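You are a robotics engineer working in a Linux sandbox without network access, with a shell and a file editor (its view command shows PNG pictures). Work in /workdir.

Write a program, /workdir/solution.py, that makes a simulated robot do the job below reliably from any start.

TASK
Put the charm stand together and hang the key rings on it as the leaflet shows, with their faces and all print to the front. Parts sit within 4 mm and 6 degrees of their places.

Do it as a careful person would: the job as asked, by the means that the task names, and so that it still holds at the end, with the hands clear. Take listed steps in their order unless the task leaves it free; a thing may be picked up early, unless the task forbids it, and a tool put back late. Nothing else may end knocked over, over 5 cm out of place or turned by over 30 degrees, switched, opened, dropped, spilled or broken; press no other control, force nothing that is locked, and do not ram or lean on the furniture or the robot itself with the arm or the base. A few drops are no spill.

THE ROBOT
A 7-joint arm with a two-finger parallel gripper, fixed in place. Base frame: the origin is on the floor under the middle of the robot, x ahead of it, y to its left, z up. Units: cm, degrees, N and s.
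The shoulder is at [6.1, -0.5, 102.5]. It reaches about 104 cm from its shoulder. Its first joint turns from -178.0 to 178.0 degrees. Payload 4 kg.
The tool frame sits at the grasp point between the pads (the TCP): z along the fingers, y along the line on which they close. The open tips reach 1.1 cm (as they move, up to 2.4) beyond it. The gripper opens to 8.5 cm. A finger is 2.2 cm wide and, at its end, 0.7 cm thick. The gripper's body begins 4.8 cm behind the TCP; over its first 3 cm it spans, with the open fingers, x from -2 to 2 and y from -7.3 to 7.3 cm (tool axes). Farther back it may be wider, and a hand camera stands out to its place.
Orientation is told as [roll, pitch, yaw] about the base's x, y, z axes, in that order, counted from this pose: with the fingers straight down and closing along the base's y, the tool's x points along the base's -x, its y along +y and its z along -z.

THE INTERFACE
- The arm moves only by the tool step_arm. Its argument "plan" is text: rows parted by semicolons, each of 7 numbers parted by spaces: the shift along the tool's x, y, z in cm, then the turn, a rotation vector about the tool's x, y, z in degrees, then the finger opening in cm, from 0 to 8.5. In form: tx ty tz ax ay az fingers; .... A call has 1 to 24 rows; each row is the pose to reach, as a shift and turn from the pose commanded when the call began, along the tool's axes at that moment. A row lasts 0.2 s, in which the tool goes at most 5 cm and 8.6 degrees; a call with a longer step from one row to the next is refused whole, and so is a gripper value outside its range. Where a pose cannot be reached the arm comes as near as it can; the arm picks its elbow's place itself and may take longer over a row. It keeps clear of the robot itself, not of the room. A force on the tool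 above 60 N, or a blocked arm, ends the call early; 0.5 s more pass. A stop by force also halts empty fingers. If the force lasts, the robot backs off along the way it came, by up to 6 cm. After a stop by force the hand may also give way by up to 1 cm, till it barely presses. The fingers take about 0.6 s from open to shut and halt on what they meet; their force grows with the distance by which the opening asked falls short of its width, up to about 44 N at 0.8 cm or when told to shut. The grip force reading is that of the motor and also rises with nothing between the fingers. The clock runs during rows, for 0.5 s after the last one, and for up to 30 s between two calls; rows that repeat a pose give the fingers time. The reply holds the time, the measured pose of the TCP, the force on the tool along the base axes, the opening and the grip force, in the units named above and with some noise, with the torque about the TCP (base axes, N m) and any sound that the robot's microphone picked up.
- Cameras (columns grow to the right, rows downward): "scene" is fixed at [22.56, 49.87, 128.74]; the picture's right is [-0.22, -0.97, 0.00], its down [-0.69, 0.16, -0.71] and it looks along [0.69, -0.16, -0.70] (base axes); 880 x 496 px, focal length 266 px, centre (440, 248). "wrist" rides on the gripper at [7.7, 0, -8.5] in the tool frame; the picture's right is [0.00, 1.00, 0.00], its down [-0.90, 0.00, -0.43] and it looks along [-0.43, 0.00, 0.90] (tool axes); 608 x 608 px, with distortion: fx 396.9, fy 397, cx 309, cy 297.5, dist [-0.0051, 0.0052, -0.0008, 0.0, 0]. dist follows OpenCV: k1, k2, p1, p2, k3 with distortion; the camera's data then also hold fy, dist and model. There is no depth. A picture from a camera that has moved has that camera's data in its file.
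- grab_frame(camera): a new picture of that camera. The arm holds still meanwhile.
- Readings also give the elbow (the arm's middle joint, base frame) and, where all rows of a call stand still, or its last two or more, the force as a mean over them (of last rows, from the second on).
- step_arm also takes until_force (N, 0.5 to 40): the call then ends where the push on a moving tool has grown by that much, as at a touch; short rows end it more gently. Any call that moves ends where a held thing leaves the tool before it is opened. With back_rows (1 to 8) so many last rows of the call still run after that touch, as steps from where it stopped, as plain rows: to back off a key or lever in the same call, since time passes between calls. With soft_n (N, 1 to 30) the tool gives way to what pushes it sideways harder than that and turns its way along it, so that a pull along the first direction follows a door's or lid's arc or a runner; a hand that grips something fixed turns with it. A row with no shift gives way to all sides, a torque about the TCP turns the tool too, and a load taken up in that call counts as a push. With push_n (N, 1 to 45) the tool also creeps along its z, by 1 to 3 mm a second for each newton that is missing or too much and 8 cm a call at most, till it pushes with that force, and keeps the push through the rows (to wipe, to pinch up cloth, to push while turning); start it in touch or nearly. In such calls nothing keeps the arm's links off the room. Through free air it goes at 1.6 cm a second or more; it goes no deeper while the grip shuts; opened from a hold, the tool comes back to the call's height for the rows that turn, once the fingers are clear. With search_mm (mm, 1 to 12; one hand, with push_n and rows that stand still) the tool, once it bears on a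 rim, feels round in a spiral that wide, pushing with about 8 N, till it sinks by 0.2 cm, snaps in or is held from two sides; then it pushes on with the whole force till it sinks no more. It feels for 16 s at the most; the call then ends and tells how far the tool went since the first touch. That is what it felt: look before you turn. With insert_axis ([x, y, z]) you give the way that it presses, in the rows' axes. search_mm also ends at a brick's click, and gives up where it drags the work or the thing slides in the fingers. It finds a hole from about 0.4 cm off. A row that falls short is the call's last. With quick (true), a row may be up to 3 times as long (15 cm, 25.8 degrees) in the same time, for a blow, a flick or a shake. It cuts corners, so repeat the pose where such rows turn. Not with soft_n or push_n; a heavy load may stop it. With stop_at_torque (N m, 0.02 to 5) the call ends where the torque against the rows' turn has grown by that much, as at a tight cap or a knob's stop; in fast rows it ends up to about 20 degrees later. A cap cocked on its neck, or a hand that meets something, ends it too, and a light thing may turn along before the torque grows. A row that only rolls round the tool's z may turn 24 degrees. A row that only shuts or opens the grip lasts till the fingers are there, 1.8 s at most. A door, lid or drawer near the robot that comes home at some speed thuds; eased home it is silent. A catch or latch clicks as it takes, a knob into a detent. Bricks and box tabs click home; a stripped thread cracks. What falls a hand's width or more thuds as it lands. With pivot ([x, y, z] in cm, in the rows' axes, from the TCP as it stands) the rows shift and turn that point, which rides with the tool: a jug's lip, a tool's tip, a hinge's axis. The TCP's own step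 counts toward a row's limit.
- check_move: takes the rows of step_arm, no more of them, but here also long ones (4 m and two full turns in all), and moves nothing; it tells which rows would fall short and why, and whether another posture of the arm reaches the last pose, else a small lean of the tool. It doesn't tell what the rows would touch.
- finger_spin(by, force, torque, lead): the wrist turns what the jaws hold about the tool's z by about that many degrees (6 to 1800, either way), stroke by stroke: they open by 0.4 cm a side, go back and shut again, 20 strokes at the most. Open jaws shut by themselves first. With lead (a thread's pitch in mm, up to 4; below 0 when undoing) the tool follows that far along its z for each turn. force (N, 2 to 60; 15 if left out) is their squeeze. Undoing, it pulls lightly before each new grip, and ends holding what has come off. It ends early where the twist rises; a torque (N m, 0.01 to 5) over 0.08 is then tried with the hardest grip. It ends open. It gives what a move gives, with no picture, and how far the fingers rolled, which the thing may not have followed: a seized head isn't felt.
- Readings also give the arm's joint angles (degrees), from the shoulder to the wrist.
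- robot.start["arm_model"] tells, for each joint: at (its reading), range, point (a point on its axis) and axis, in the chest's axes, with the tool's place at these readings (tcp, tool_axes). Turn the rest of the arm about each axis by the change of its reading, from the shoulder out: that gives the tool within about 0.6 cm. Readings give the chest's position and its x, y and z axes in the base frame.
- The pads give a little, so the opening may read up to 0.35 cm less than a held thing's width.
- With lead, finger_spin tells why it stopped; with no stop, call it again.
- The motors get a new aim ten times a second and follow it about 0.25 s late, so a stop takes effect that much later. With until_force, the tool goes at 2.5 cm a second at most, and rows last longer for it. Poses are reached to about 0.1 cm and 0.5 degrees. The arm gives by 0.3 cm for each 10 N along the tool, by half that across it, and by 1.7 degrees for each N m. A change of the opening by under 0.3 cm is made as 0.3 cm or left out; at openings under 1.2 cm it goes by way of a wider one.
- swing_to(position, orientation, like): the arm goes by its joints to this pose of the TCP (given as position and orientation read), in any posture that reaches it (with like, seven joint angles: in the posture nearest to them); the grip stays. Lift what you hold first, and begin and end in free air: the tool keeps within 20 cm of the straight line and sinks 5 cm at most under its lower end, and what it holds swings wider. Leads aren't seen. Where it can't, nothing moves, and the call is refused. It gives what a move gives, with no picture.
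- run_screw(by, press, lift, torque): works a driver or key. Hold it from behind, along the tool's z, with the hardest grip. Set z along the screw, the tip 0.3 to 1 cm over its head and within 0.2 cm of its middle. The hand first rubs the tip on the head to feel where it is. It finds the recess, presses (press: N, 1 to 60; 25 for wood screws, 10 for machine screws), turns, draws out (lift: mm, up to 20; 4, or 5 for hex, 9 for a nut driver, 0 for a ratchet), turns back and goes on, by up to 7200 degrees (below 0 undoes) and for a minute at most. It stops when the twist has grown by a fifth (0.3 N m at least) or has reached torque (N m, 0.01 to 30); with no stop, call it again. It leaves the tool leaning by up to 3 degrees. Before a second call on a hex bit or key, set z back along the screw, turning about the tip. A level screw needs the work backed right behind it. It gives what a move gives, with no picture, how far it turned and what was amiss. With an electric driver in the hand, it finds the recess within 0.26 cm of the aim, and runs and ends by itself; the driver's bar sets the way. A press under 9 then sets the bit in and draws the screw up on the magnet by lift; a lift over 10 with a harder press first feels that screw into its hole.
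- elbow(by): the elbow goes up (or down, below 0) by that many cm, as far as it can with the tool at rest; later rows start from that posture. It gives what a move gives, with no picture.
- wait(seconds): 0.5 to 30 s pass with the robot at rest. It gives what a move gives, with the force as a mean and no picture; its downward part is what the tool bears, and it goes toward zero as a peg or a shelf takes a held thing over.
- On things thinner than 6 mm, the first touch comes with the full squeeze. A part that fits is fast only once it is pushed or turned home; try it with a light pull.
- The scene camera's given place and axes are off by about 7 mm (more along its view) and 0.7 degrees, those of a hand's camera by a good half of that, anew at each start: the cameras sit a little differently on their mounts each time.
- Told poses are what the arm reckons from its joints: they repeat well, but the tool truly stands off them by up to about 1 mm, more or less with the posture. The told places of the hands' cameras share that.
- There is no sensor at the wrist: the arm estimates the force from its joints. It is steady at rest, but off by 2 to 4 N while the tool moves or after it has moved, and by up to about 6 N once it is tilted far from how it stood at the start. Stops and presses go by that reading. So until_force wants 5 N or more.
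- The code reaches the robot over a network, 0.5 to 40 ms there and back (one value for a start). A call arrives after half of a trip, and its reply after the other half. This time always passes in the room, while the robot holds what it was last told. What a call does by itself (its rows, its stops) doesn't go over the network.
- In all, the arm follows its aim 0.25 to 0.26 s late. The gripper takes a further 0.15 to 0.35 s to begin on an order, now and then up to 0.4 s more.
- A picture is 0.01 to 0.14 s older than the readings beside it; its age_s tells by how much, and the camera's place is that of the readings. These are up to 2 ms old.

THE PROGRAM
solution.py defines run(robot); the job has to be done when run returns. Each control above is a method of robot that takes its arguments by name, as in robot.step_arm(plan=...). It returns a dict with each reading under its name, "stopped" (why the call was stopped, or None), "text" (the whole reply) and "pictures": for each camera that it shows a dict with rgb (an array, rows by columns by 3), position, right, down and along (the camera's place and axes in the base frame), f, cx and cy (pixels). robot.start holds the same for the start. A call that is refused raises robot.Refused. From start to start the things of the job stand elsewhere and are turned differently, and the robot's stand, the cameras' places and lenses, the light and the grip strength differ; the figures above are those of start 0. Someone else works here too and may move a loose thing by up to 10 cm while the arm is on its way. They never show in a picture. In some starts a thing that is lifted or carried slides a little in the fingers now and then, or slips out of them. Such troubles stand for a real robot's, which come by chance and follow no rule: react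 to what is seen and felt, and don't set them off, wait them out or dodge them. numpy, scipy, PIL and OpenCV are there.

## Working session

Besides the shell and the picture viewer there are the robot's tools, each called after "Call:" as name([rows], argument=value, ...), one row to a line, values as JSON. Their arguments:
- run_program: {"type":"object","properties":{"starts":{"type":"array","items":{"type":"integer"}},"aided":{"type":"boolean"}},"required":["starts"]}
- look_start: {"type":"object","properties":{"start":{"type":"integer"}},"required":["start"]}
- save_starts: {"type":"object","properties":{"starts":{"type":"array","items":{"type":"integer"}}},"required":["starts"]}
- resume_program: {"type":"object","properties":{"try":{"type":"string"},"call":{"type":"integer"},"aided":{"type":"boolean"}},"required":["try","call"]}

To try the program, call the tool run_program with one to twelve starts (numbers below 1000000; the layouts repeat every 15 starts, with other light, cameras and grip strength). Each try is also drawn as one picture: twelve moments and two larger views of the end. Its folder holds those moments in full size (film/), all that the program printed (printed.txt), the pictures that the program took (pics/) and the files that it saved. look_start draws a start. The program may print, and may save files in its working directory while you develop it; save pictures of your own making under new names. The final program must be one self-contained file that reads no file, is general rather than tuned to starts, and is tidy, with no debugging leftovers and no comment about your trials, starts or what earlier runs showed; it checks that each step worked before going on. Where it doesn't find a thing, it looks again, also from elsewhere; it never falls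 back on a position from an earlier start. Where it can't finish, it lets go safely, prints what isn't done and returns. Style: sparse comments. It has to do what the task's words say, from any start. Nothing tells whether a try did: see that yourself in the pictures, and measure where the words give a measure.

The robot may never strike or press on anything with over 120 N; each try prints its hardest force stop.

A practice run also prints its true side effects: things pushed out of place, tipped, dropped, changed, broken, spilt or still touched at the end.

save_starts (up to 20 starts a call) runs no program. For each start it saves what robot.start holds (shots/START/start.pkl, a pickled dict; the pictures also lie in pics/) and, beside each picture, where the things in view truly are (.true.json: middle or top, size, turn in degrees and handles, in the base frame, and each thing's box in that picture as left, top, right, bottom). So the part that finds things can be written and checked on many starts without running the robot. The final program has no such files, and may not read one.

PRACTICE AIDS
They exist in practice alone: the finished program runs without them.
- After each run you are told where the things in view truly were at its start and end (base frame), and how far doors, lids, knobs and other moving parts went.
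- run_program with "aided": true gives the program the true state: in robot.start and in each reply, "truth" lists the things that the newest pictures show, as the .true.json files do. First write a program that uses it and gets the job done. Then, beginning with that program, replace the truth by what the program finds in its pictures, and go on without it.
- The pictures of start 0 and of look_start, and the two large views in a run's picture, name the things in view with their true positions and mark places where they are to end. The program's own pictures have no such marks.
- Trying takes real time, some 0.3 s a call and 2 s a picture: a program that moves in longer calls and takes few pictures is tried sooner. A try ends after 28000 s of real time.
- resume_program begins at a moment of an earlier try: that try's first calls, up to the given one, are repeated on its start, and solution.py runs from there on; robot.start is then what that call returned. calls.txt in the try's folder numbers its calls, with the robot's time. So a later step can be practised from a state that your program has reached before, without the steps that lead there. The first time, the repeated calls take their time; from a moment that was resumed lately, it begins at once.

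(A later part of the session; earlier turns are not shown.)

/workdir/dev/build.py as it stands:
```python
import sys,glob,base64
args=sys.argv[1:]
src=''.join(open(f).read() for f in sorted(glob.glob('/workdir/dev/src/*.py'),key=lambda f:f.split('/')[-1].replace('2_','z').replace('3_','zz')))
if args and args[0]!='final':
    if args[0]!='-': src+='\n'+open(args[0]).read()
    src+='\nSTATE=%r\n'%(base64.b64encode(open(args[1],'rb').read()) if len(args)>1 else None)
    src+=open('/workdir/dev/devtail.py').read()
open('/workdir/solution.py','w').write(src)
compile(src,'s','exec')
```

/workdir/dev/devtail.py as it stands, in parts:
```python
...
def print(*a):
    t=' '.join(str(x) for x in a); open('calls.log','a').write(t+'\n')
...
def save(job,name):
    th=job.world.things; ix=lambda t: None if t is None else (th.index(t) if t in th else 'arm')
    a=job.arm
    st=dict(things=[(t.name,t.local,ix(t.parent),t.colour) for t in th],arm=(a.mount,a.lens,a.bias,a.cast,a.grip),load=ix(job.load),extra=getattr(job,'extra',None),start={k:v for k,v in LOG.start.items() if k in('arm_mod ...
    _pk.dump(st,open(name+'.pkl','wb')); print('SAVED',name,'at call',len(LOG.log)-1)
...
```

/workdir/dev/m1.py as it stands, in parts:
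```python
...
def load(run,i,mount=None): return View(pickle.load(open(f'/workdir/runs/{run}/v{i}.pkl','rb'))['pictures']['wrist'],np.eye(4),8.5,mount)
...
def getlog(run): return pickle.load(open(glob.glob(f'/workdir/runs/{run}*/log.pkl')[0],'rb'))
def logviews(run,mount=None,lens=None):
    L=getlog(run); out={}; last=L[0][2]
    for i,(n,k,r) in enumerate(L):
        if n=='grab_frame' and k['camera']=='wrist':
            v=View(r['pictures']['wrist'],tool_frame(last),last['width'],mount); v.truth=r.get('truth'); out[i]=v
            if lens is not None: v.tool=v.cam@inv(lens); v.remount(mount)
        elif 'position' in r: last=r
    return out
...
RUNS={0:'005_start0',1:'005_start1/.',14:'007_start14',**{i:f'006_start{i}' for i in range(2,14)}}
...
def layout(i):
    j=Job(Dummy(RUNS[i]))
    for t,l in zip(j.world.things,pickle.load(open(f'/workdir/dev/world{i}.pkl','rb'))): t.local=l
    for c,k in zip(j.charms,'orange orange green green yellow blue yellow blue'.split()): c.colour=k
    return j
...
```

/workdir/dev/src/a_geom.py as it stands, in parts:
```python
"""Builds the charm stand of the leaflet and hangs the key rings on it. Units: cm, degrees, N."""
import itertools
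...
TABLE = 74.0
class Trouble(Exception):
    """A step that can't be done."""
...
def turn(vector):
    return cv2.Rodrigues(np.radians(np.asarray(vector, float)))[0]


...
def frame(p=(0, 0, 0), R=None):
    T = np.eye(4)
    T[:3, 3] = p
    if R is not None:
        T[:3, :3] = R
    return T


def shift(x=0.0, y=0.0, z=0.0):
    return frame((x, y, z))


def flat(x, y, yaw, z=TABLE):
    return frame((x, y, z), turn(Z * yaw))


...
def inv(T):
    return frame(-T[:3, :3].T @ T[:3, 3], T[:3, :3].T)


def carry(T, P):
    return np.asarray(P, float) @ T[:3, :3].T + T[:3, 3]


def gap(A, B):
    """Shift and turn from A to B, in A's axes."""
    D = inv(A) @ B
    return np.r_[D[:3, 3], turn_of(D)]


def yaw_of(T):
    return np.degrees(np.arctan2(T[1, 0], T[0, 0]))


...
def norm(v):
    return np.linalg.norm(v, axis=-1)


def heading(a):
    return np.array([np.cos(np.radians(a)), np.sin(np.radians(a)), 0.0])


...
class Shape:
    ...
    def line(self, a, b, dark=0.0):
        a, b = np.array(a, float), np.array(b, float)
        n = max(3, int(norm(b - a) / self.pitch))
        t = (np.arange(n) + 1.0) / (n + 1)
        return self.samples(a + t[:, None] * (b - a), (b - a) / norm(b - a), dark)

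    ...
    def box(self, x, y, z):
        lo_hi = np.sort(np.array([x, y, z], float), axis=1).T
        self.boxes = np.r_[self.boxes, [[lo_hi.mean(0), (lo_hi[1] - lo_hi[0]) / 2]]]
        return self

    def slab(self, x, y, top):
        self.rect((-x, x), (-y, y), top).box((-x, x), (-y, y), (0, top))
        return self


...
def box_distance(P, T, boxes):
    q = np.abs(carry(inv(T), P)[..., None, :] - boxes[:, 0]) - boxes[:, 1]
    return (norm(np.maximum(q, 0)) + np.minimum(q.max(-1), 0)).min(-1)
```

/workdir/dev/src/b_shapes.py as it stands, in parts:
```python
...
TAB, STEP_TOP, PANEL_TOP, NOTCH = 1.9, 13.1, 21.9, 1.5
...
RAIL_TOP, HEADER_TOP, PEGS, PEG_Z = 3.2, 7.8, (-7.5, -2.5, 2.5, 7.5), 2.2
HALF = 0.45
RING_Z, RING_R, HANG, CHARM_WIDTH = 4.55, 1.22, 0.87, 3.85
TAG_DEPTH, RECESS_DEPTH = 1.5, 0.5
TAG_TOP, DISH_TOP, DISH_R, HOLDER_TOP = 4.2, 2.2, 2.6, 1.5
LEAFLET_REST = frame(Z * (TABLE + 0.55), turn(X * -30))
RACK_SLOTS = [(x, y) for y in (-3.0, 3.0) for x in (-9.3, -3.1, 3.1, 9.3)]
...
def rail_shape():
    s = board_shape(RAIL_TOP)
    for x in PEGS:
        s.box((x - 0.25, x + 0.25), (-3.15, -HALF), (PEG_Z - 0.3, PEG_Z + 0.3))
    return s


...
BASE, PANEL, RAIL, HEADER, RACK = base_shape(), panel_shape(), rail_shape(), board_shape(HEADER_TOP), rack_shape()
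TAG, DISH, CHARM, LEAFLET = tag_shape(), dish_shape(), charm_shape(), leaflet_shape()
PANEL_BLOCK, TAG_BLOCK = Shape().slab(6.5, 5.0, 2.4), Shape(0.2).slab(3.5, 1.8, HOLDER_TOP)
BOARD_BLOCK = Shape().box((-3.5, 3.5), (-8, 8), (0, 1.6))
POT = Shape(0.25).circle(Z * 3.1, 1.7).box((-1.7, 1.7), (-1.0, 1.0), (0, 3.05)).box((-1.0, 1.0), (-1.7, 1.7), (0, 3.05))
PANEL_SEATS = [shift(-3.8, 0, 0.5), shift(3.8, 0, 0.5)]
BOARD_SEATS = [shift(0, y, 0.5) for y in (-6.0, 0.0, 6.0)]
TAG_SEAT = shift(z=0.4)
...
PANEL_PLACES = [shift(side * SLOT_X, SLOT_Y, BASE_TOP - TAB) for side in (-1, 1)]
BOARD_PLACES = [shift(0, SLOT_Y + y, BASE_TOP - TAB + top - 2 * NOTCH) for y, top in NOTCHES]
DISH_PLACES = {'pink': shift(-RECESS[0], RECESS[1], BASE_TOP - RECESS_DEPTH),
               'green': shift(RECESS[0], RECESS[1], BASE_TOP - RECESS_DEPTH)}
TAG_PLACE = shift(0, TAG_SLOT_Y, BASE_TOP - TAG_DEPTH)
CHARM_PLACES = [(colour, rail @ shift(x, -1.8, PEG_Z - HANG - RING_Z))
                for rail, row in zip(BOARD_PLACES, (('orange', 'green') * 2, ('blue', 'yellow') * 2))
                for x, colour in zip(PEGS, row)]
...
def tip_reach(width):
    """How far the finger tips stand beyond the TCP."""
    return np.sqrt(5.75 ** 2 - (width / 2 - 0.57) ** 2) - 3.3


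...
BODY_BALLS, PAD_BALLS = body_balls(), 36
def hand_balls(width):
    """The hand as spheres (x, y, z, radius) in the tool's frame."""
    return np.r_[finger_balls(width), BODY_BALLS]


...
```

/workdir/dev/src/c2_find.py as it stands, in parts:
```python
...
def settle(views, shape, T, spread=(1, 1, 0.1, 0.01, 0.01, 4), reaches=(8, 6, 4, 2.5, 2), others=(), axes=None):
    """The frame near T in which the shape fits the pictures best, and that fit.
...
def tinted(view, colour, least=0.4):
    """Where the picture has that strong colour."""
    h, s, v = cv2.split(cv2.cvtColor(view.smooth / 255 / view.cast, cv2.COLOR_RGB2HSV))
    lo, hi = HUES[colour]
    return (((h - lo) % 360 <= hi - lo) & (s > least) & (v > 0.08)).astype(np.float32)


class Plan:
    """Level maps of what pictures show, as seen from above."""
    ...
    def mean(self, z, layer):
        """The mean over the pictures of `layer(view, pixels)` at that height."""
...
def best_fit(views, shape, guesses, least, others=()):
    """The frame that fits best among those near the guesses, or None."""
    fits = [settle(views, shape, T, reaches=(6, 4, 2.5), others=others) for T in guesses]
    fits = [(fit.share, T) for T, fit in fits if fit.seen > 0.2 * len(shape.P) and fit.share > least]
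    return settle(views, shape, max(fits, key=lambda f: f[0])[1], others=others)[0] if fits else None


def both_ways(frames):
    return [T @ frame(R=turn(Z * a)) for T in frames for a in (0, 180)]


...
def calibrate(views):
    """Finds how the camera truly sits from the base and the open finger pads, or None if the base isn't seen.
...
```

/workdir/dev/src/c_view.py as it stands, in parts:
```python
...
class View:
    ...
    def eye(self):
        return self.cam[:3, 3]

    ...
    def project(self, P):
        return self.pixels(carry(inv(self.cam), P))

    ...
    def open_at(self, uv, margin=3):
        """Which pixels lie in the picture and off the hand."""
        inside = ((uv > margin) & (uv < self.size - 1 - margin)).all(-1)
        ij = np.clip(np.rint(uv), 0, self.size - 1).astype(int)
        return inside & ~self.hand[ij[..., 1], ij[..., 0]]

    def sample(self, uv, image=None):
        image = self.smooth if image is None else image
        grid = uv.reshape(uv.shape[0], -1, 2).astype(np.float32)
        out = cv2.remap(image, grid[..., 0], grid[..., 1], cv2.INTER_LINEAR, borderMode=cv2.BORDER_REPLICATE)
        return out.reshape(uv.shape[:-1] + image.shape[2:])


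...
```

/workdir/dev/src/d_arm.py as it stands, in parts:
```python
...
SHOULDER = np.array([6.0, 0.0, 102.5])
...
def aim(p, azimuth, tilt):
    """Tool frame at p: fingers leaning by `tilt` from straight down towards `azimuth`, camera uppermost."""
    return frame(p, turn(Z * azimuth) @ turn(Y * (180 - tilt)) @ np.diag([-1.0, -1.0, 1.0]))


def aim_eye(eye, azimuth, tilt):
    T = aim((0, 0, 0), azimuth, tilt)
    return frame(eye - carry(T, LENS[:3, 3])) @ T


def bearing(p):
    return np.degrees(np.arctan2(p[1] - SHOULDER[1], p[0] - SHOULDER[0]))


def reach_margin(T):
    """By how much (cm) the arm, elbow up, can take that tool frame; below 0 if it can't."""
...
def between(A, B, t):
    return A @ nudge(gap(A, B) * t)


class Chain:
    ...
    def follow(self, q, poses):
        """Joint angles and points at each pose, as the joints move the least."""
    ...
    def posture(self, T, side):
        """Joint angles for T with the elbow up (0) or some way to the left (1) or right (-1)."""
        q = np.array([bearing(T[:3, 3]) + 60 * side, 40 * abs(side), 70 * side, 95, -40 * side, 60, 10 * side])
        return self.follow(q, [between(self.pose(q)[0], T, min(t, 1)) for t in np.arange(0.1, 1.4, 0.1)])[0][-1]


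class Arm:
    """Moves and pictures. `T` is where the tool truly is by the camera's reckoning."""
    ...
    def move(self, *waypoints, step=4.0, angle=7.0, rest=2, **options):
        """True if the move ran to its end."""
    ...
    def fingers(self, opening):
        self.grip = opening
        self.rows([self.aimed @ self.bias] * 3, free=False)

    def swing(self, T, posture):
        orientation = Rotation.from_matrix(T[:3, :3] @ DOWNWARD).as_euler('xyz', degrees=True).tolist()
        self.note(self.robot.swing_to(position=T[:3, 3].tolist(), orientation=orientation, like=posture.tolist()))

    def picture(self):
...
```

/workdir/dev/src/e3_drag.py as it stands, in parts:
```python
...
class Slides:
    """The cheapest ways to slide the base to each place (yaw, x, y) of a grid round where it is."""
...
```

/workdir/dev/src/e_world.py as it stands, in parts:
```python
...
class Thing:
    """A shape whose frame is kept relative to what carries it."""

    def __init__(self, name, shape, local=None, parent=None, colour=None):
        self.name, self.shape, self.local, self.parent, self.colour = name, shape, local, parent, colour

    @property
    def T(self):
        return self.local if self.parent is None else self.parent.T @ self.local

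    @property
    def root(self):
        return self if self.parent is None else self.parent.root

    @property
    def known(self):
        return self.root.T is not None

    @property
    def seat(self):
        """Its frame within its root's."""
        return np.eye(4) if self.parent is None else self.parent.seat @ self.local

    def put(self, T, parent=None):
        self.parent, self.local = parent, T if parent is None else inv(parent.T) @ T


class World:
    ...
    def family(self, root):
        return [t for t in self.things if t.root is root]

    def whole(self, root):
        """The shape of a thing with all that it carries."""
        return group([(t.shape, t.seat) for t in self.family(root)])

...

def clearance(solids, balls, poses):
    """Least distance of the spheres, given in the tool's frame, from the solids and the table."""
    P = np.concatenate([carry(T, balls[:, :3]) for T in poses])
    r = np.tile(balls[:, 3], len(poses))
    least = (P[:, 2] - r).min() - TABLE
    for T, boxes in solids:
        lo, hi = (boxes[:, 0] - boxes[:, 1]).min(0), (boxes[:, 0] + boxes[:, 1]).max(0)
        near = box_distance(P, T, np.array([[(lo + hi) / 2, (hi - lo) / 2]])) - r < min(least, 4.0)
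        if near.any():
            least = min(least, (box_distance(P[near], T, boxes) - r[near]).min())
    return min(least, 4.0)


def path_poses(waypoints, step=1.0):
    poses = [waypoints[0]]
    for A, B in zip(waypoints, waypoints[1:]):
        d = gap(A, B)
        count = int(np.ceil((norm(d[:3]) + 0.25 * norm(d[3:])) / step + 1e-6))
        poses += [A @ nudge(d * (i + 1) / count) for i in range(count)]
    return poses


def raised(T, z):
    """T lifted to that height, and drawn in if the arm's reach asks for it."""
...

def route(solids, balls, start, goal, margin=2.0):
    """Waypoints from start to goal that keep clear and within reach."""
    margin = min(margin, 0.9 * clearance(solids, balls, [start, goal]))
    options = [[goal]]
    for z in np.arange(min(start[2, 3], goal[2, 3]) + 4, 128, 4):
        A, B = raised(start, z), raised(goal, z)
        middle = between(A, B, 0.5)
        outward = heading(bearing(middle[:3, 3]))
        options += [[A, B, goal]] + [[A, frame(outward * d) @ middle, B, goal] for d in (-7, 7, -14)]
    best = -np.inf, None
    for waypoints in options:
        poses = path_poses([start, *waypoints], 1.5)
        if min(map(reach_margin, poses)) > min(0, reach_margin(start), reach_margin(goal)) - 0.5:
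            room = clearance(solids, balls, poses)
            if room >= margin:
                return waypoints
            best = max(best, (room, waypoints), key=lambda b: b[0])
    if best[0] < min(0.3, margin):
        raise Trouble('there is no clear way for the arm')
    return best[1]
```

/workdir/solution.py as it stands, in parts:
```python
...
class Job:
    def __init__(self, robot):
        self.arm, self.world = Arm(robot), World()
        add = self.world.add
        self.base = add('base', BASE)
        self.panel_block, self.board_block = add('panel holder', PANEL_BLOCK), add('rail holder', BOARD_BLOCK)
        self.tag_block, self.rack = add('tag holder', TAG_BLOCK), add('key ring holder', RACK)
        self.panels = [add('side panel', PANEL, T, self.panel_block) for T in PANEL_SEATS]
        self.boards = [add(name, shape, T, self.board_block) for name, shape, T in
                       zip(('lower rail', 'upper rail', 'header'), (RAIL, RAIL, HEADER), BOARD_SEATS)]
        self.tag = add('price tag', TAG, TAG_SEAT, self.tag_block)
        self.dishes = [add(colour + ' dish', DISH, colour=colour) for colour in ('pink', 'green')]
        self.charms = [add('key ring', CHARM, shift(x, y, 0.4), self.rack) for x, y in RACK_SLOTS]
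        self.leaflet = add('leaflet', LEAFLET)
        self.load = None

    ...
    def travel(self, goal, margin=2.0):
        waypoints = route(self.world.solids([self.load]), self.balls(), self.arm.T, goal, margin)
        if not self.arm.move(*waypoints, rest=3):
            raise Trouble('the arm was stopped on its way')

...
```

View /workdir/pics/b.png

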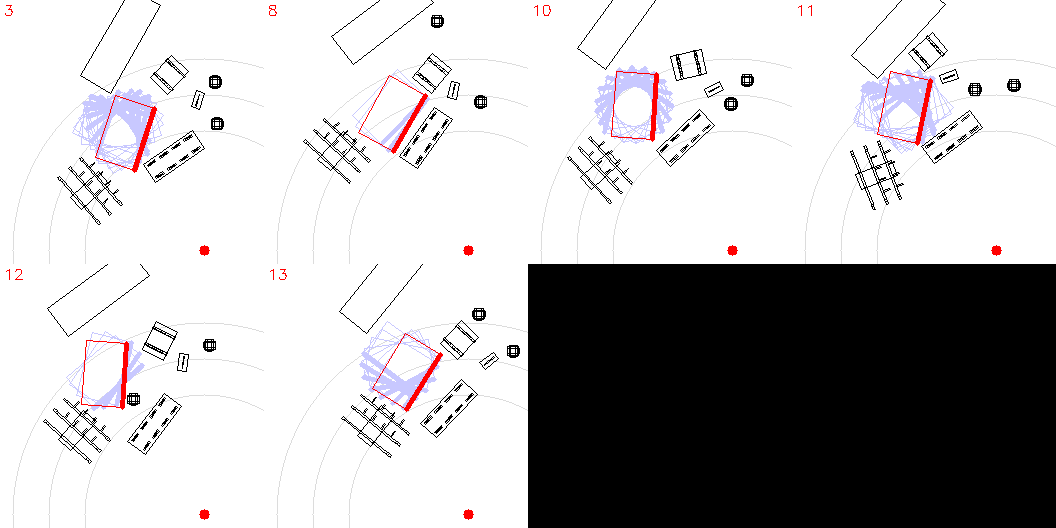

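```bash
cd /workdir; export OMP_NUM_THREADS=1; python3 - <<'EOF'
import json,glob
for i in range(15):
    T={}
    for c in ['scene','wrist']:
        for t in json.load(open(f'shots/{i}/pics/000_{c}.true.json'))['things']: T[(t['name'],tuple(t['centre']))]=t
    print(i,sorted({(t['name'].split()[-1][:5] if 'ring' not in t['name'] else 'ring',round(t['yaw'])) for t in T.values()}), len(T))
EOF
python3 - <<'EOF'
p='/workdir/dev/src/b_shapes.py'; s=open(p).read()
s=s.replace('''        s.box((x - 0.25, x + 0.25), (-3.15, -HALF), (PEG_Z - 0.3, PEG_Z + 0.3))
''','''        for r, y0, y1 in ((0.225, -0.5, -2.6), (0.4, -2.65, -3.15)):
            s.line((x - r, y0, PEG_Z), (x - r, y1, PEG_Z)).line((x + r, y0, PEG_Z), (x + r, y1, PEG_Z))
            s.box((x - 0.8 * r, x + 0.8 * r), (y0, y1), (PEG_Z - 0.8 * r, PEG_Z + 0.8 * r))
''')
open(p,'w').write(s)

p='/workdir/dev/src/e_world.py'; s=open(p).read()
a=s.index('def clearance'); b=s.index('def path_poses')
s=s[:a]+'''def distances(solids, P, r):
    """How far spheres are from the solids and the table, up to 4 cm."""
    least = np.minimum(P[..., 2] - r - TABLE, 4.0)
    for T, boxes in solids:
        lo, hi = (boxes[:, 0] - boxes[:, 1]).min(0), (boxes[:, 0] + boxes[:, 1]).max(0)
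        near = norm(P - carry(T, (lo + hi) / 2)) - r - norm(hi - lo) / 2 < least
        if near.any():
            least[near] = np.minimum(least[near], box_distance(P[near], T, boxes) - (r + 0 * least)[near])
    return least


def clearance(solids, balls, poses):
    """For each pose, the least distance of the spheres, given in the tool's frame."""
    return distances(solids, np.array([carry(T, balls[:, :3]) for T in poses]), balls[:, 3]).min(1)


'''+s[b:s.index('def route')]+'''def span(poses):
    """The way gone at each pose, a degree counting as a quarter of a centimetre."""
    steps = [gap(A, B) for A, B in zip(poses, poses[1:])]
    return np.cumsum([0] + [norm(d[:3]) + 0.25 * norm(d[3:]) for d in steps])


def route(solids, balls, start, goal, margin=2.5):
    """Waypoints from start to goal that keep clear and within reach."""
    options = [[goal]]
    for out, back in itertools.product((0, 7), repeat=2):
        first, last = start @ shift(z=-out), goal @ shift(z=-back)
        for z in np.arange(min(first[2, 3], last[2, 3]), 124, 4):
            A, B = raised(first, z), raised(last, z)
            middle = between(A, B, 0.5)
            outward = heading(bearing(middle[:3, 3]))
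            options += [[first, A, frame(outward * d) @ middle, B, last, goal] for d in (0, -7, 7, -14)]
    ends = 0.8 * clearance(solids, balls, [start, goal]) - 0.05
    reach = min(0, reach_margin(start), reach_margin(goal)) - 0.3
    best = -np.inf, None
    for waypoints in sorted(options, key=lambda option: span([start, *option])[-1]):
        if min(map(reach_margin, path_poses([start, *waypoints], 6))) < reach:
            continue
        poses = path_poses([start, *waypoints], 2)
        gone = span(poses)
        need = np.minimum(margin, np.minimum(ends[0] + 0.15 * gone, ends[1] + 0.15 * (gone[-1] - gone)))
        spare = (clearance(solids, balls, poses) - need).min()
        if spare >= 0:
            return waypoints
        best = max(best, (spare, waypoints), key=lambda b: b[0])
    if best[0] < -1.2:
        raise Trouble('there is no clear way for the arm')
    return best[1]
'''
open(p,'w').write(s)
EOF
cat > dev/src/e2_ways.py <<'EOF'


# ---------------------------------------------------------------- ways to take and set a part

STANDOFF = 7.0
LOOSE = 1.5


def pinch(point, azimuth, tilt, width, inset):
    """Tool frame whose pads, at that opening, meet `point` at `inset` behind their tips."""
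    return aim(point, azimuth, tilt) @ shift(z=inset - tip_reach(width))


def low_pinch(floor, azimuth, tilt, width, inset):
    """A pinch on the z axis whose lowest corner is at `floor`."""
    height = floor + inset * np.cos(np.radians(tilt)) + 0.95 * np.sin(np.radians(tilt))
    return pinch(Z * height, azimuth, tilt, width, inset)


class Way:
    """A grasp, in the part's frame, and the part's frames within the base's on its way in.

    The hand comes from `standoff` and closes at `take`, which differs from the grasp where the reach is short."""

    def __init__(self, grasp, width, play, path, cost, standoff=None, askew=0):
        self.grasp, self.width, self.opening, self.path, self.cost = grasp, width, width + play, path, cost
        self.take = grasp @ frame(R=turn(X * askew))
        self.standoff = self.take @ shift(z=-STANDOFF) if standoff is None else standoff

    def taking(self, start):
        standoff, take = start @ self.standoff, start @ self.take
        return [standoff, between(standoff, take, 0.5), take, shift(z=3.5) @ take]

    def setting(self, base):
        placed = [base @ T @ self.grasp for T in self.path]
        return placed + [placed[-1] @ shift(z=-STANDOFF)]

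    def merit(self, shape, start, base, solids):
        """Above 0 if the hand can do it; grows with the room and the reach that are left."""
        taking, setting = self.taking(start), self.setting(base)
        reach = min(map(reach_margin, taking + setting))
        own = (box_distance(carry(self.grasp, BODY_BALLS[:, :3]), np.eye(4), shape.boxes) - BODY_BALLS[:, 3]).min()
        if reach < 0 or own < 0.3:
            return min(reach, own - 0.3) - 0.3
        wide = hand_balls(self.opening)
        margin = min(1.5, reach, clearance(solids, wide[PAD_BALLS:], taking).min(),
                     clearance(solids, wide[:PAD_BALLS], taking).min() * 8 + 1,
                     clearance(solids, hand_balls(self.width + 0.4)[PAD_BALLS:], setting).min())
        return margin if margin < 0 else margin / (1 + self.cost)


def from_above(grasp, seat, depth):
    hover = shift(z=depth + LOOSE) @ seat
    return [hover @ frame(-4 * grasp[:3, 2]), hover, seat]


def onto_peg(seat, lean):
    """The ring passes the peg's head on its axis, and then sinks onto it."""
    ring = seat @ shift(z=RING_Z)
    steps = [(-5.5, HANG + 1.0), (-2.4, HANG), (-0.2, HANG), (0, 0.1)]
    return [ring @ frame((0, y, z), turn(X * lean)) @ shift(z=-RING_Z) for y, z in steps]


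def ways(shape, seat):
    if shape is PANEL:
        for (tilt, height), askew in itertools.product(((50, 7.5), (60, 8.5), (40, 10.5)), (0, -2, 2, -4, 4, -6, 6, -8, 8)):
            grasp = pinch((0, -3.0, height), 90, tilt, 2 * HALF, 1.3)
            yield Way(grasp, 2 * HALF, 2.0, from_above(grasp, seat, TAB), abs(tilt - 50) / 40 + askew ** 2, None, askew)
    elif shape is RAIL or shape is HEADER:
        for azimuth, tilt in itertools.product((0, 180), (10, 18, 26, 34, 42, 50)):
            grasp = low_pinch(1.6 if shape is RAIL else HEADER_TOP - 3.0, azimuth, tilt, 2 * HALF, 1.0)
            yield Way(grasp, 2 * HALF, 1.2, from_above(grasp, seat, 2 * NOTCH), abs(tilt - 28) / 40)
    elif shape is TAG:
        for tilt in (30, 40, 50):
            grasp = low_pinch(2.1, 90, tilt, 5.0, 1.0)
            yield Way(grasp, 5.0, 1.4, from_above(grasp, seat, TAG_DEPTH), abs(tilt - 40) / 40)
    elif shape is DISH:
        for tilt, azimuth, spin in itertools.product((25, 35, 45, 55, 65), range(-75, 91, 15), range(30, 121, 15)):
            grasp = low_pinch(RECESS_DEPTH + 0.3, azimuth, tilt, 2 * DISH_R, 0.7)
            path = from_above(grasp, seat @ frame(R=turn(Z * (spin - azimuth))), RECESS_DEPTH)
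            yield Way(grasp, 2 * DISH_R, 1.6, path, abs(tilt - 33) / 40 + abs(spin - 80) / 100 + abs(azimuth - 10) / 300)
    else:
        for tilt, hanging in itertools.product((42, 36, 30, 25, 20, 17, 14, 11, 8), (42, 36, 30)):
            grasp, lean = shift(y=-0.4) @ low_pinch(1.3, 90, tilt, CHARM_WIDTH, 0.7), max(0, hanging - tilt)
            yield Way(grasp, CHARM_WIDTH, 1.0, onto_peg(seat, lean), lean / 30, shift(z=6) @ grasp)
EOF
cat > dev/src/f_job.py <<'EOF'


# ---------------------------------------------------------------- the job

LOOKOUTS = [(55, 42, 124, 35), (30, 36, 122, 25), (30, 60, 126, 42), (8, 62, 126, 42), (0, 45, 122, 32)]
CHARM_COLOURS = ('orange', 'yellow', 'green', 'blue')


def lookout(azimuth, radius, height, tilt):
    return aim_eye(SHOULDER * (1, 1, 0) + heading(azimuth) * radius + Z * height, azimuth, tilt)


class Job:
    def __init__(self, robot):
        self.arm, self.world = Arm(robot), World()
        add = self.world.add
        self.base = add('base', BASE)
        self.panel_block, self.board_block = add('panel holder', PANEL_BLOCK), add('rail holder', BOARD_BLOCK)
        self.tag_block, self.rack = add('tag holder', TAG_BLOCK), add('key ring holder', RACK)
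        self.panels = [add('side panel', PANEL, T, self.panel_block) for T in PANEL_SEATS]
        self.boards = [add(name, shape, T, self.board_block) for name, shape, T in
                       zip(('rail', 'rail', 'header'), (RAIL, RAIL, HEADER), BOARD_SEATS)]
        self.tag = add('price tag', TAG, TAG_SEAT, self.tag_block)
        self.dishes = [add(colour + ' dish', DISH, colour=colour) for colour in ('pink', 'green')]
        self.charms = [add('key ring', CHARM, shift(x, y, 0.4), self.rack) for x, y in RACK_SLOTS]
        self.leaflet = add('leaflet', LEAFLET)
        self.pots = [add('pot', POT, colour=colour) for colour in ('red', 'teal')]
        self.load = None

    # ---- seeing

    def find(self, root, plan):
        shape, rest, yaws, where = self.world.whole(root), flat(0, 0, 0), range(0, 360, 3), 1.0
        if root is self.leaflet:
            rest, yaws, where = LEAFLET_REST, range(-120, 0, 2), norm(plan.grid - SHOULDER[:2]) > 72
        elif root.colour:
            tint = plan.mean(TABLE + root.shape.P[0, 2], lambda v, uv: v.sample(uv, tinted(v, root.colour, 0.3)))
            P = np.dstack([plan.grid, np.full(tint.shape, TABLE + 2)])
            others = self.world.solids([root])
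            yaws, where = [0], (cv2.blur(tint, (11, 11)) > 0.4) & (distances(others, P, 0) > 1)
        guesses = plan.guesses(shape, rest, yaws, 6, where)
        if root in (self.rack, self.tag_block):
            guesses = [T for T in both_ways(guesses) if T[:3, 1] @ (T[:3, 3] - SHOULDER) > 0]
        if root is self.leaflet:
            guesses = [T @ shift(x) for T in guesses for x in (-3, 0, 3)]
        return best_fit(plan.views, shape, guesses, 0.5)

    def sort_charms(self, views):
        """Two key rings of each colour, told by the order of their hues."""
        hues = []
        for charm in self.charms:
            P = carry(charm.T, [(x, 0, z) for x in (-1.2, -0.8, 0.8, 1.2) for z in (1.9, 2.2, 2.5)])
            seen = [(v, v.project(P)) for v in views]
            colours = np.concatenate([v.sample(uv)[v.open_at(uv)] for v, uv in seen])
            hues.append((cv2.cvtColor(np.median(colours, 0)[None, None] / 255, cv2.COLOR_RGB2HSV)[0, 0, 0] + 30) % 360)
        for rank, i in enumerate(np.argsort(hues)):
            self.charms[i].colour = CHARM_COLOURS[rank // 2]
            self.charms[i].name = self.charms[i].colour + ' key ring'
        print('hues', np.round(hues), [c.colour for c in self.charms])

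    def survey(self):
        arm = self.arm
        arm.move(raised(arm.T, 116))
        home = lookout(bearing(arm.T[:3, 3]), 45, 128, 30)
        arm.swing(home, arm.chain.posture(home, 0))
        views = []
        for spot in LOOKOUTS:
            arm.move(lookout(*spot), rest=4)
            views.append(arm.picture())
        arm.mount, arm.lens = calibrate(views)
        plan = Plan(views)
        for thing in self.world.things:
            if thing.parent is None:
                thing.local = self.find(thing, plan)
                print(thing.name, None if thing.local is None else (thing.T[:3, 3].round(2), round(yaw_of(thing.T), 1)))
        self.sort_charms(views)
        arm.picture()

    def look(self, root, view=None, spread=(0.7, 0.7, 0.15, 0.1, 0.1, 2)):
        """Updates where a thing stands, with all that it carries."""
        view = view or self.arm.picture()
        T, fit = settle([view], self.world.whole(root), root.T, spread, others=self.world.solids(self.world.family(root)))
        print('look', root.name, gap(root.T, T).round(2), round(fit.share, 2), fit.seen)
        root.local = T
        return view

    def look_at_load(self, view):
        part = self.load
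        T, fit = settle([view], part.shape, view.tool @ part.local, (0.3, 0.03, 0.3, 0.2, 2, 0.2), (6, 4, 2.5, 2),
                        axes=view.tool)
        local = inv(view.tool) @ T
        print('load', gap(np.eye(4), local @ inv(part.local)).round(2), round(fit.share, 2), fit.seen, fit.doubt.round(2)[::2])
        part.local = local

    # ---- planning

    def steps(self):
        """The leaflet's steps: the parts that may be used, and the place."""
        steps = [(self.panels, place) for place in PANEL_PLACES]
        steps += [([self.boards[i]], place) for i, place in zip((1, 0, 2), BOARD_PLACES)]
        steps += [([dish], DISH_PLACES[dish.colour]) for dish in self.dishes] + [([self.tag], TAG_PLACE)]
        return steps + [([c for c in self.charms if c.colour == colour], place) for colour, place in CHARM_PLACES]

    def best_way(self, parts, place):
        best = -np.inf, None, None
        for part in parts:
            if part.parent is not self.base:
                solids = self.world.solids([part])
                for way in sorted(ways(part.shape, place), key=lambda way: way.cost):
                    if best[0] < 1.5 / (1 + way.cost):
                        merit = way.merit(part.shape, part.T, self.base.T, solids)
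                        best = max(best, (merit, part, way), key=lambda option: option[0])
        return best

    def prospects(self, base):
        """The merit of each step if the base stood there."""
        saved = [(t, t.parent, t.local) for t in self.world.things]
        self.base.local, merits = base, []
        for parts, place in self.steps():
            value, part, way = self.best_way(parts, place)
            part.parent, part.local = self.base, place
            merits.append(value)
        for thing, parent, local in saved:
            thing.parent, thing.local = parent, local
        return np.array(merits)

    # ---- moving

    def route(self, start, goal, load=None, grasp=None):
        balls = hand_balls(max(self.arm.width, self.arm.grip))
        if load is not None:
            P = carry(load.local if grasp is None else inv(grasp), load.shape.outline)
            balls = np.r_[balls, np.c_[P, 0 * P[:, 0]]]
        return route(self.world.solids([load]), balls, start, goal)

    def travel(self, goal):
        if not self.arm.move(*self.route(self.arm.T, goal, self.load), rest=3):
            raise Trouble('the arm was stopped on its way')

    def ease(self, q, waypoints):
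        """1 if the arm can follow the waypoints from that posture well off its limits and the things; less if not."""
        chain = self.arm.chain
        angles, joints = chain.follow(q, path_poses(waypoints, 3))
        limits = np.minimum(angles - chain.range[:, 0], chain.range[:, 1] - angles)[:, [0, 1, 2, 4, 5, 6]].min()
        forearm = np.array([joints[:, 3] * t + joints[:, 5] * (1 - t) for t in np.linspace(0, 1, 8)])
        room = distances(self.world.solids(), forearm, 5.5).min()
        return min(1, limits / 15, room / 3, (joints[:, 3, 2].min() - 95) / 12)

    def limber(self, waypoints):
        """Changes the arm's posture if the waypoints ahead ask for it."""
        arm = self.arm
        now = self.ease(arm.q, [arm.T, *self.route(arm.T, waypoints[0]), *waypoints])
        if now < 1:
            home = lookout(bearing(arm.T[:3, 3]), 45, 128, 30)
            path = [home, *self.route(home, waypoints[0]), *waypoints]
            postures = [arm.chain.posture(home, side) for side in (0, 0.6, -0.6, 1, -1, 1.3, -1.3)]
            eases = [self.ease(q, path) for q in postures]
            print('ease', round(now, 2), np.round(eases, 2))
            if max(eases) > now + 0.1:
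                self.travel(home)
                arm.swing(home, postures[np.argmax(eases)])

    # ---- the base

    def turn_base(self):
        """Slides the base round till its front is towards the robot and all its places can be reached."""
        for _ in range(6):
            slides = Slides(self.base.T, self.world.solids([self.base]))
            goals = list(slides.goals(6))
            worth = [np.minimum(self.prospects(slides.frame(goal)), 0.6).sum() - 0.05 * i for i, goal in enumerate(goals)]
            goal = goals[np.argmax(worth)]
            legs = slides.legs(goal)
            print('slide', np.round(worth, 2), [len(p) for _, p in legs])
            if not legs or np.minimum(self.prospects(self.base.T), 0.6).sum() > max(worth) - 0.1:
                return
            self.slide(*legs[0])

    def slide(self, grasp, path):
        arm, base = self.arm, self.base
        outward = np.sign(grasp[0, 3])
        arm.grip = WALL_OPENING
        hover = shift(z=5) @ grasp
        self.limber([path[0] @ hover] + [T @ grasp for T in path] + [path[-1] @ hover])
        self.travel(base.T @ hover)
        self.look(base)
        entry = shift(outward * ((WALL_OPENING - WALL) / 2 - 0.13)) @ grasp
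        arm.move(base.T @ shift(z=WALL_DEPTH + 0.8) @ entry, step=2)
        self.look(base)
        arm.move(base.T @ shift(z=WALL_DEPTH + 0.5) @ entry)
        print('down', arm.move(base.T @ entry, step=0.4, until_force=10), gap(base.T @ entry, arm.T).round(2))
        arm.fingers(0)
        arm.picture()
        print('slid', arm.move(*[T @ grasp for T in path[1:]], step=1.0, angle=3))
        base.local = arm.T @ inv(grasp)
        arm.grip = WALL + 0.4
        arm.fingers(WALL + 0.4)
        arm.move(shift(z=5) @ arm.T, step=1.5)
        self.look(base)
EOF
python3 - <<'EOF'
p='/workdir/dev/src/a_geom.py'; s=open(p).read()
s=s.replace('''    def slab(self, x, y, top):''','''    @property
    def outline(self):
        """Points all round it."""
        corners = self.boxes[:, None, 0] + self.boxes[:, None, 1] * list(itertools.product((-1, 1), repeat=3))
        return np.r_[corners.reshape(-1, 3), self.P[::6]]

    def slab(self, x, y, top):''')
open(p,'w').write(s)
EOF
cat > dev/x4.py <<'EOF'
def run(robot):
    j=Job(robot); j.survey(); save(j,'survey'); j.turn_base(); save(j,'turned')
EOF
python3 dev/build.py dev/x4.py
```

```text
0 [('base', -32), ('dish', -110), ('dish', 66), ('panel', -74), ('rail', 41), ('ring', -44), ('sign', 41), ('tag', -45)] 16
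1 [('base', 62), ('dish', -130), ('dish', 35), ('panel', -39), ('rail', 50), ('ring', -27), ('sign', 50), ('tag', -31)] 16
2 [('base', -162), ('dish', -35), ('dish', 76), ('panel', -44), ('rail', 42), ('ring', -30), ('sign', 42), ('tag', -59)] 16
3 [('base', 162), ('dish', 91), ('dish', 163), ('panel', -43), ('rail', 41), ('ring', -55), ('sign', 41), ('tag', -17)] 16
4 [('base', 40), ('dish', -79), ('dish', 131), ('panel', -17), ('rail', 48), ('ring', -47), ('sign', 48), ('tag', -77)] 16
5 [('base', -28), ('dish', -65), ('dish', 152), ('panel', -20), ('rail', 49), ('ring', -49), ('sign', 49), ('tag', -58)] 16
6 [('base', 53), ('dish', -81), ('dish', 40), ('panel', -57), ('rail', 31), ('ring', -61), ('sign', 31), ('tag', -22)] 16
7 [('base', -49), ('dish', -90), ('dish', 68), ('panel', -41), ('rail', 46), ('ring', -55), ('sign', 46), ('tag', -37)] 16
8 [('base', -44), ('dish', -131), ('dish', 126), ('panel', -39), ('rail', 47), ('ring', -35), ('sign', 47), ('tag', -12)] 16
9 [('base', -3), ('dish', -160), ('dish', 152), ('panel', -48), ('rail', 44), ('ring', -48), ('sign', 44), ('tag', -23)] 16
10 [('base', 166), ('dish', -153), ('dish', 99), ('panel', -77), ('rail', 43), ('ring', -47), ('sign', 43), ('tag', -62)] 16
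11 [('base', 133), ('dish', -120), ('dish', -91), ('panel', -48), ('rail', 21), ('ring', -53), ('sign', 21), ('tag', -70)] 16
12 [('base', -49), ('dish', -163), ('dish', 95), ('panel', -26), ('rail', 48), ('ring', -37), ('sign', 48), ('tag', -6)] 16
13 [('base', -127), ('dish', -19), ('dish', 52), ('panel', -42), ('rail', 51), ('ring', -43), ('sign', 51), ('tag', -51)] 16
14 [('base', 60), ('dish', -157), ('dish', 70), ('panel', -49), ('rail', 32), ('ring', -42), ('sign', 32), ('tag', -20)] 16
```

Call:
run_program(starts=[1])

```text
start 1: the program ran to its end; ended at 71 s after 27 calls; force stops 0; side effects: none; picture: runs/013_start1/film.png
truly, at the start (base frame, cm): slotted stand base middle [62.4, 38.4, 75.2], turned 62.0 degrees; stepped side panel middle [73.6, 18.0, 85.4], turned -39.0 degrees; stepped side panel middle [79.6, 13.3, 85.4], turned -39.0 degrees; peg rail middle [32.8, 38.3, 76.1], turned 50.0 degrees; peg rail middle [28.2, 42.1, 76.1], turned 50.0 degrees; header sign middle [22.6, 46.8, 78.4], turned 50.0 degrees; price tag middle [57.2, 9.4, 76.5], turned -31.0 degrees; pink clay dish middle [73.6, 0.7, 75.1], turned -130.0 degrees; green clay dish middle [51.5, -0.5, 75.1], turned 35.0 degrees; orange cat key ring middle [32.0, 21.8, 77.3], turned -27.0 degrees; green cat key ring middle [48.5, 13.3, 77.3], turned -27.0 degrees; orange cat key ring middle [37.5, 19.0, 77.3], turned -27.0 degrees; green cat key ring middle [43.0, 16.1, 77.3], turned -27.0 degrees; blue bear key ring middle [40.3, 24.3, 77.3], turned -27.0 degrees; yellow bear key ring middle [45.8, 21.4, 77.3], turned -27.0 degrees; blue bear key ring middle [51.3, 18.6, 77.3], turned -27.0 degrees
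truly, at the end (base frame, cm): slotted stand base middle [61.7, 39.8, 75.2], turned -11.0 degrees; stepped side panel middle [73.6, 18.0, 85.4], turned -39.0 degrees; stepped side panel middle [79.6, 13.3, 85.4], turned -39.0 degrees; peg rail middle [32.8, 38.3, 76.1], turned 50.0 degrees; peg rail middle [28.2, 42.1, 76.1], turned 50.0 degrees; header sign middle [22.6, 46.8, 78.4], turned 50.0 degrees; price tag middle [57.2, 9.4, 76.5], turned -31.0 degrees; pink clay dish middle [73.6, 0.7, 75.1], turned -130.0 degrees; green clay dish middle [51.5, -0.5, 75.1], turned 35.0 degrees; orange cat key ring middle [32.0, 21.8, 77.3], turned -27.0 degrees; green cat key ring middle [48.5, 13.3, 77.3], turned -27.0 degrees; orange cat key ring middle [37.5, 19.0, 77.3], turned -27.0 degrees; green cat key ring middle [43.0, 16.1, 77.3], turned -27.0 degrees; blue bear key ring middle [40.3, 24.3, 77.3], turned -27.0 degrees; yellow bear key ring middle [45.8, 21.4, 77.3], turned -27.0 degrees; blue bear key ring middle [51.3, 18.6, 77.3], turned -27.0 degrees
```

```bash
cd /workdir; cut -c1-220 runs/013_start1/calls.log
```

```text
  #1 step_ t=2 p=[33.29, 31.66, 116.02] w=8.51 F=[0, 0, 1] q= 
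  #2 swing t=9 p=[33.74, 32.24, 116.84] w=8.51 F=[0, 2, 0] q=[49, -6, 0, 97, 0, 58, 0] 
  #3 step_ t=11 p=[29.33, 33.13, 112.64] w=8.51 F=[1, 1, 0] q= 
  #5 step_ t=14 p=[34.3, 16.3, 111.15] w=8.51 F=[1, 1, 0] q=[38, -16, 6, 113, 3, 58, -3] 
  #7 step_ t=17 p=[57.92, 29.99, 114.58] w=8.51 F=[1, 1, 0] q=[36, 11, 8, 90, -3, 36, 3] 
  #9 step_ t=20 p=[67.33, 8.67, 114.51] w=8.51 F=[2, 1, 0] q=[21, 14, 18, 86, -10, 38, 8] 
  #11 step_ t=22 p=[49.04, 0.04, 110.77] w=8.51 F=[3, 0, 0] q=[22, -6, 20, 109, 4, 44, -4] 
base (array([62.44, 38.47, 73.88]), np.float64(61.6))
panel holder (array([76.65, 15.71, 73.94]), np.float64(-38.8))
rail holder (array([27.2 , 42.94, 73.99]), np.float64(50.5))
tag holder (array([57.26,  9.49, 73.81]), np.float64(-31.0))
key ring holder (array([41.68, 20.26, 73.97]), np.float64(-27.4))
pink dish (array([73.62,  0.76, 74.03]), np.float64(-0.0))
green dish (array([51.55, -0.47, 73.86]), np.float64(-0.0))
leaflet (array([92.85, 35.04, 74.76]), np.float64(-46.7))
pot (array([85.26, -8.75, 74.03]), np.float64(0.0))
pot (array([ 78.92, -15.11,  74.02]), np.float64(0.0))
hues [ 57.  53. 107. 155.  72. 245.  72. 245.] ['orange', 'orange', 'green', 'green', 'yellow', 'blue', 'yellow', 'blue']
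SAVED survey at call 13
slide [8.17 8.12 8.07 8.02 7.97 7.92] [17]
  #14 step_ t=53 p=[54.24, 26.94, 84.14] w=2.55 F=[-1, 1, 0] q=[26, 46, 5, 75, -15, 63, 128] 
  #15 step_ t=54 p=[54.54, 28.46, 82.68] w=2.55 F=[0, 0, 1] q= 
look base [ 0.04 -0.01  0.03  0.01  0.   -0.06] 0.96 154
  #17 step_ t=56 p=[54.28, 28.23, 79.46] w=2.55 F=[-1, 0, 1] q= 
look base [-0.    0.03  0.09  0.    0.01  0.01] 0.95 116
  #19 step_ t=57 p=[54.29, 28.23, 79.26] w=2.55 F=[0, 1, 1] q= 
  #20 step_ until_force=10 t=59 p=[54.35, 28.28, 78.27] w=2.55 F=[-3, 0, 8] q= 
down True [ 0.02  0.06 -0.49 -0.64 -0.21  0.09]
  #21 step_ t=60 p=[54.42, 28.41, 78.28] w=1.81 F=[-1, 2, 10] q= 
  #23 step_ t=65 p=[48.9, 41.92, 78.25] w=1.85 F=[-2, -1, 8] q=[51, 51, 19, 81, -32, 46, 72] 
  #24 step_ t=67 p=[49.72, 44.48, 78.28] w=1.85 F=[0, -1, 8] q= 
slid True
  #25 step_ t=69 p=[49.71, 44.48, 78.29] w=2.18 F=[0, 0, 0] q= 
  #26 step_ t=71 p=[49.69, 44.35, 83.29] w=2.18 F=[1, 1, 1] q= 
look base [-0.02  0.32 -0.56  0.03 -0.05  0.92] 0.96 153
slide [8.17 8.12 8.07 8.02 7.97 7.92] [4]
SAVED turned at call 27
```

View /workdir/runs/013_start1/film.png

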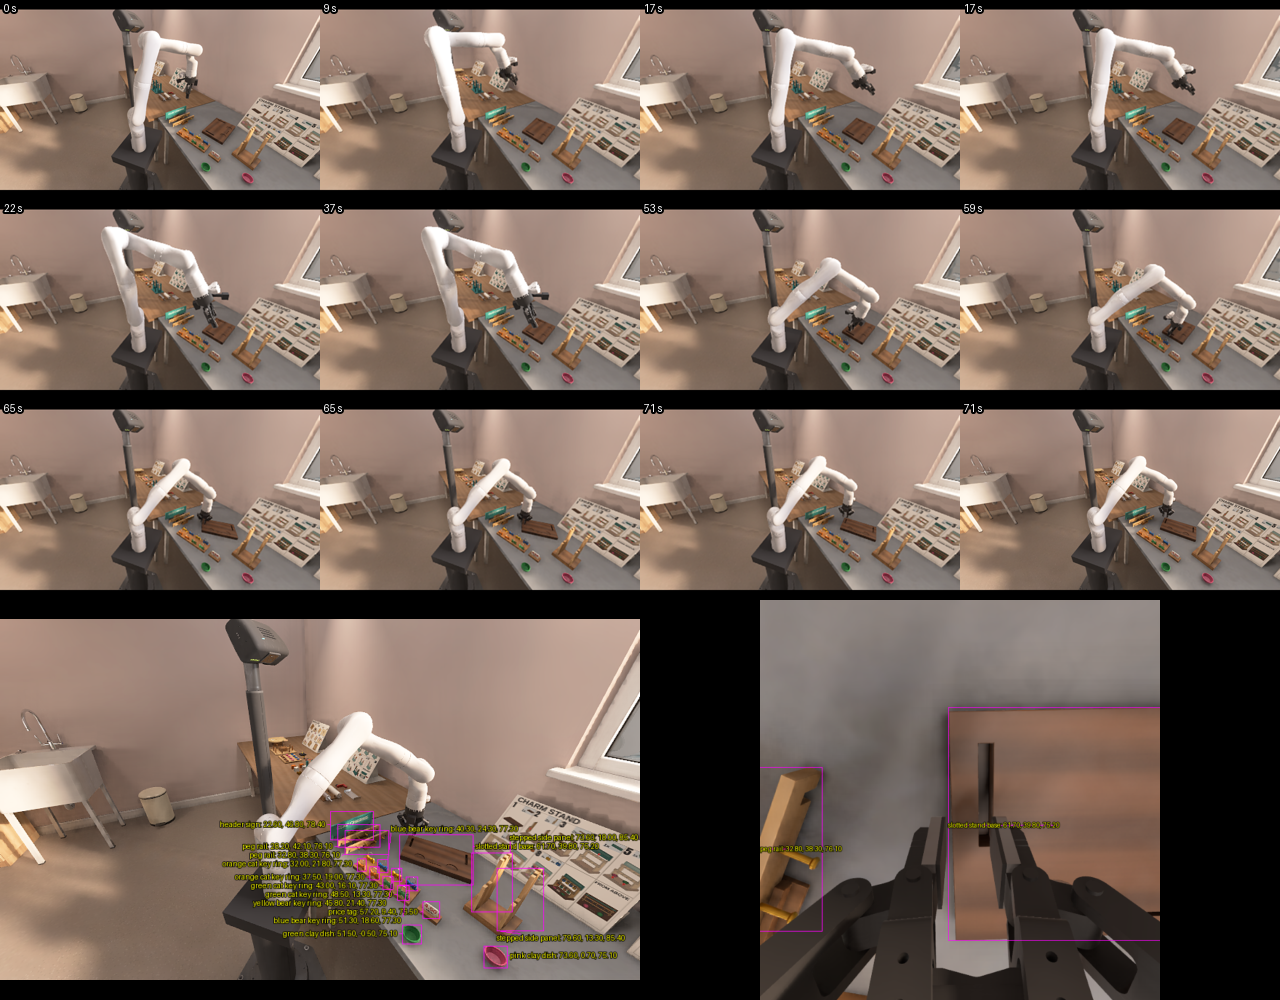

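```bash
cd /workdir; export OMP_NUM_THREADS=1
cat > dev/t13.py <<'EOF'
exec(open('/workdir/dev/m1.py').read())
for i in range(15):
    j=layout(i); s=getlog(RUNS[i])[0][2]; V=list(logviews(RUNS[i],np.load(f'dev/mount{i}.npy')).values())
    hues=[]
    for charm in j.charms:
        P=carry(charm.T,[(x,y,z) for x in (-1.4,-1.1,-.8,.8,1.1,1.4) for y in (-.2,0,.2) for z in (2.0,2.4,2.8)])
        c=np.concatenate([v.sample(uv)[v.open_at(uv)] for v,uv in [(v,v.project(P)) for v in V]])
        h,sa,va=cv2.cvtColor(c[None]/255,cv2.COLOR_RGB2HSV)[0].T
        k=sa>np.median(sa); hues.append(np.median((h[k]+30)%360)-30)
    print(i,np.round(s['pictures']['scene']['position']),np.round(s['position']),np.round(hues))
EOF
python3 dev/t13.py; python3 - <<'EOF'
from PIL import Image
import glob
ims=[Image.open(glob.glob(f'/workdir/runs/{r}/film/*')[0]).convert('RGB').resize((400,225)) for r in ['005_start0','006_start2','006_start3','006_start4','006_start5','006_start6']]
o=Image.new('RGB',(1200,450))
for i,m in enumerate(ims): o.paste(m,(i%3*400,i//3*225))
o.save('/workdir/pics/a.png')
EOF
```

```text
0 [ 23.  50. 129.] [ 52. -14. 100.] [ 24.  25. 113. 115.  39. 212.  40. 212.]
1 [ 40. -49. 145.] [ 33.  32. 107.] [ 24.  22.  99. 118.  39. 210.  37. 214.]
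2 [ 40. -64. 145.] [ 47.  27. 104.] [ 25.  26. 111. 112.  40. 212.  41. 212.]
3 [ 22. -64. 129.] [ 44. -13. 108.] [ 24.  25. 109. 109.  38. 215.  39. 213.]
4 [ 23.  65. 129.] [ 47. -27. 107.] [ 24.  25. 110. 116.  40. 213.  41. 214.]
5 [ 40. -50. 145.] [50. 20. 99.] [ 25.  25. 126. 125.  40. 212.  41. 212.]
6 [ 40.  64. 129.] [ 48.  25. 103.] [ 27.  26. 122. 125.  42. 211.  44. 210.]
7 [  5.  50. 129.] [ 54.   5. 100.] [ 27.  27. 122. 124.  41. 210.  42. 209.]
8 [  6.  65. 145.] [49. 18. 99.] [ 25.  24. 111. 112.  38. 211.  39. 211.]
9 [  5.  50. 129.] [ 46.   5. 105.] [ 28.  28. 118. 121.  43. 207.  42. 206.]
10 [ 40.  50. 145.] [ 35.  29. 100.] [ 27.  27. 125. 126.  41. 212.  42. 212.]
11 [ 22.  50. 145.] [ 45.  10. 108.] [ 28.  29. 131. 132.  44. 212.  44. 211.]
12 [ 22.  50. 129.] [ 53. -12. 101.] [ 28.  27. 128. 130.  41. 210.  45. 210.]
13 [ 22. -64. 129.] [ 50. -20. 101.] [ 26.  26. 110. 118.  40. 211.  42. 212.]
14 [ 23. -65. 145.] [ 17.  43. 108.] [ 27.  27. 114. 117.  41. 211.  42. 211.]
```

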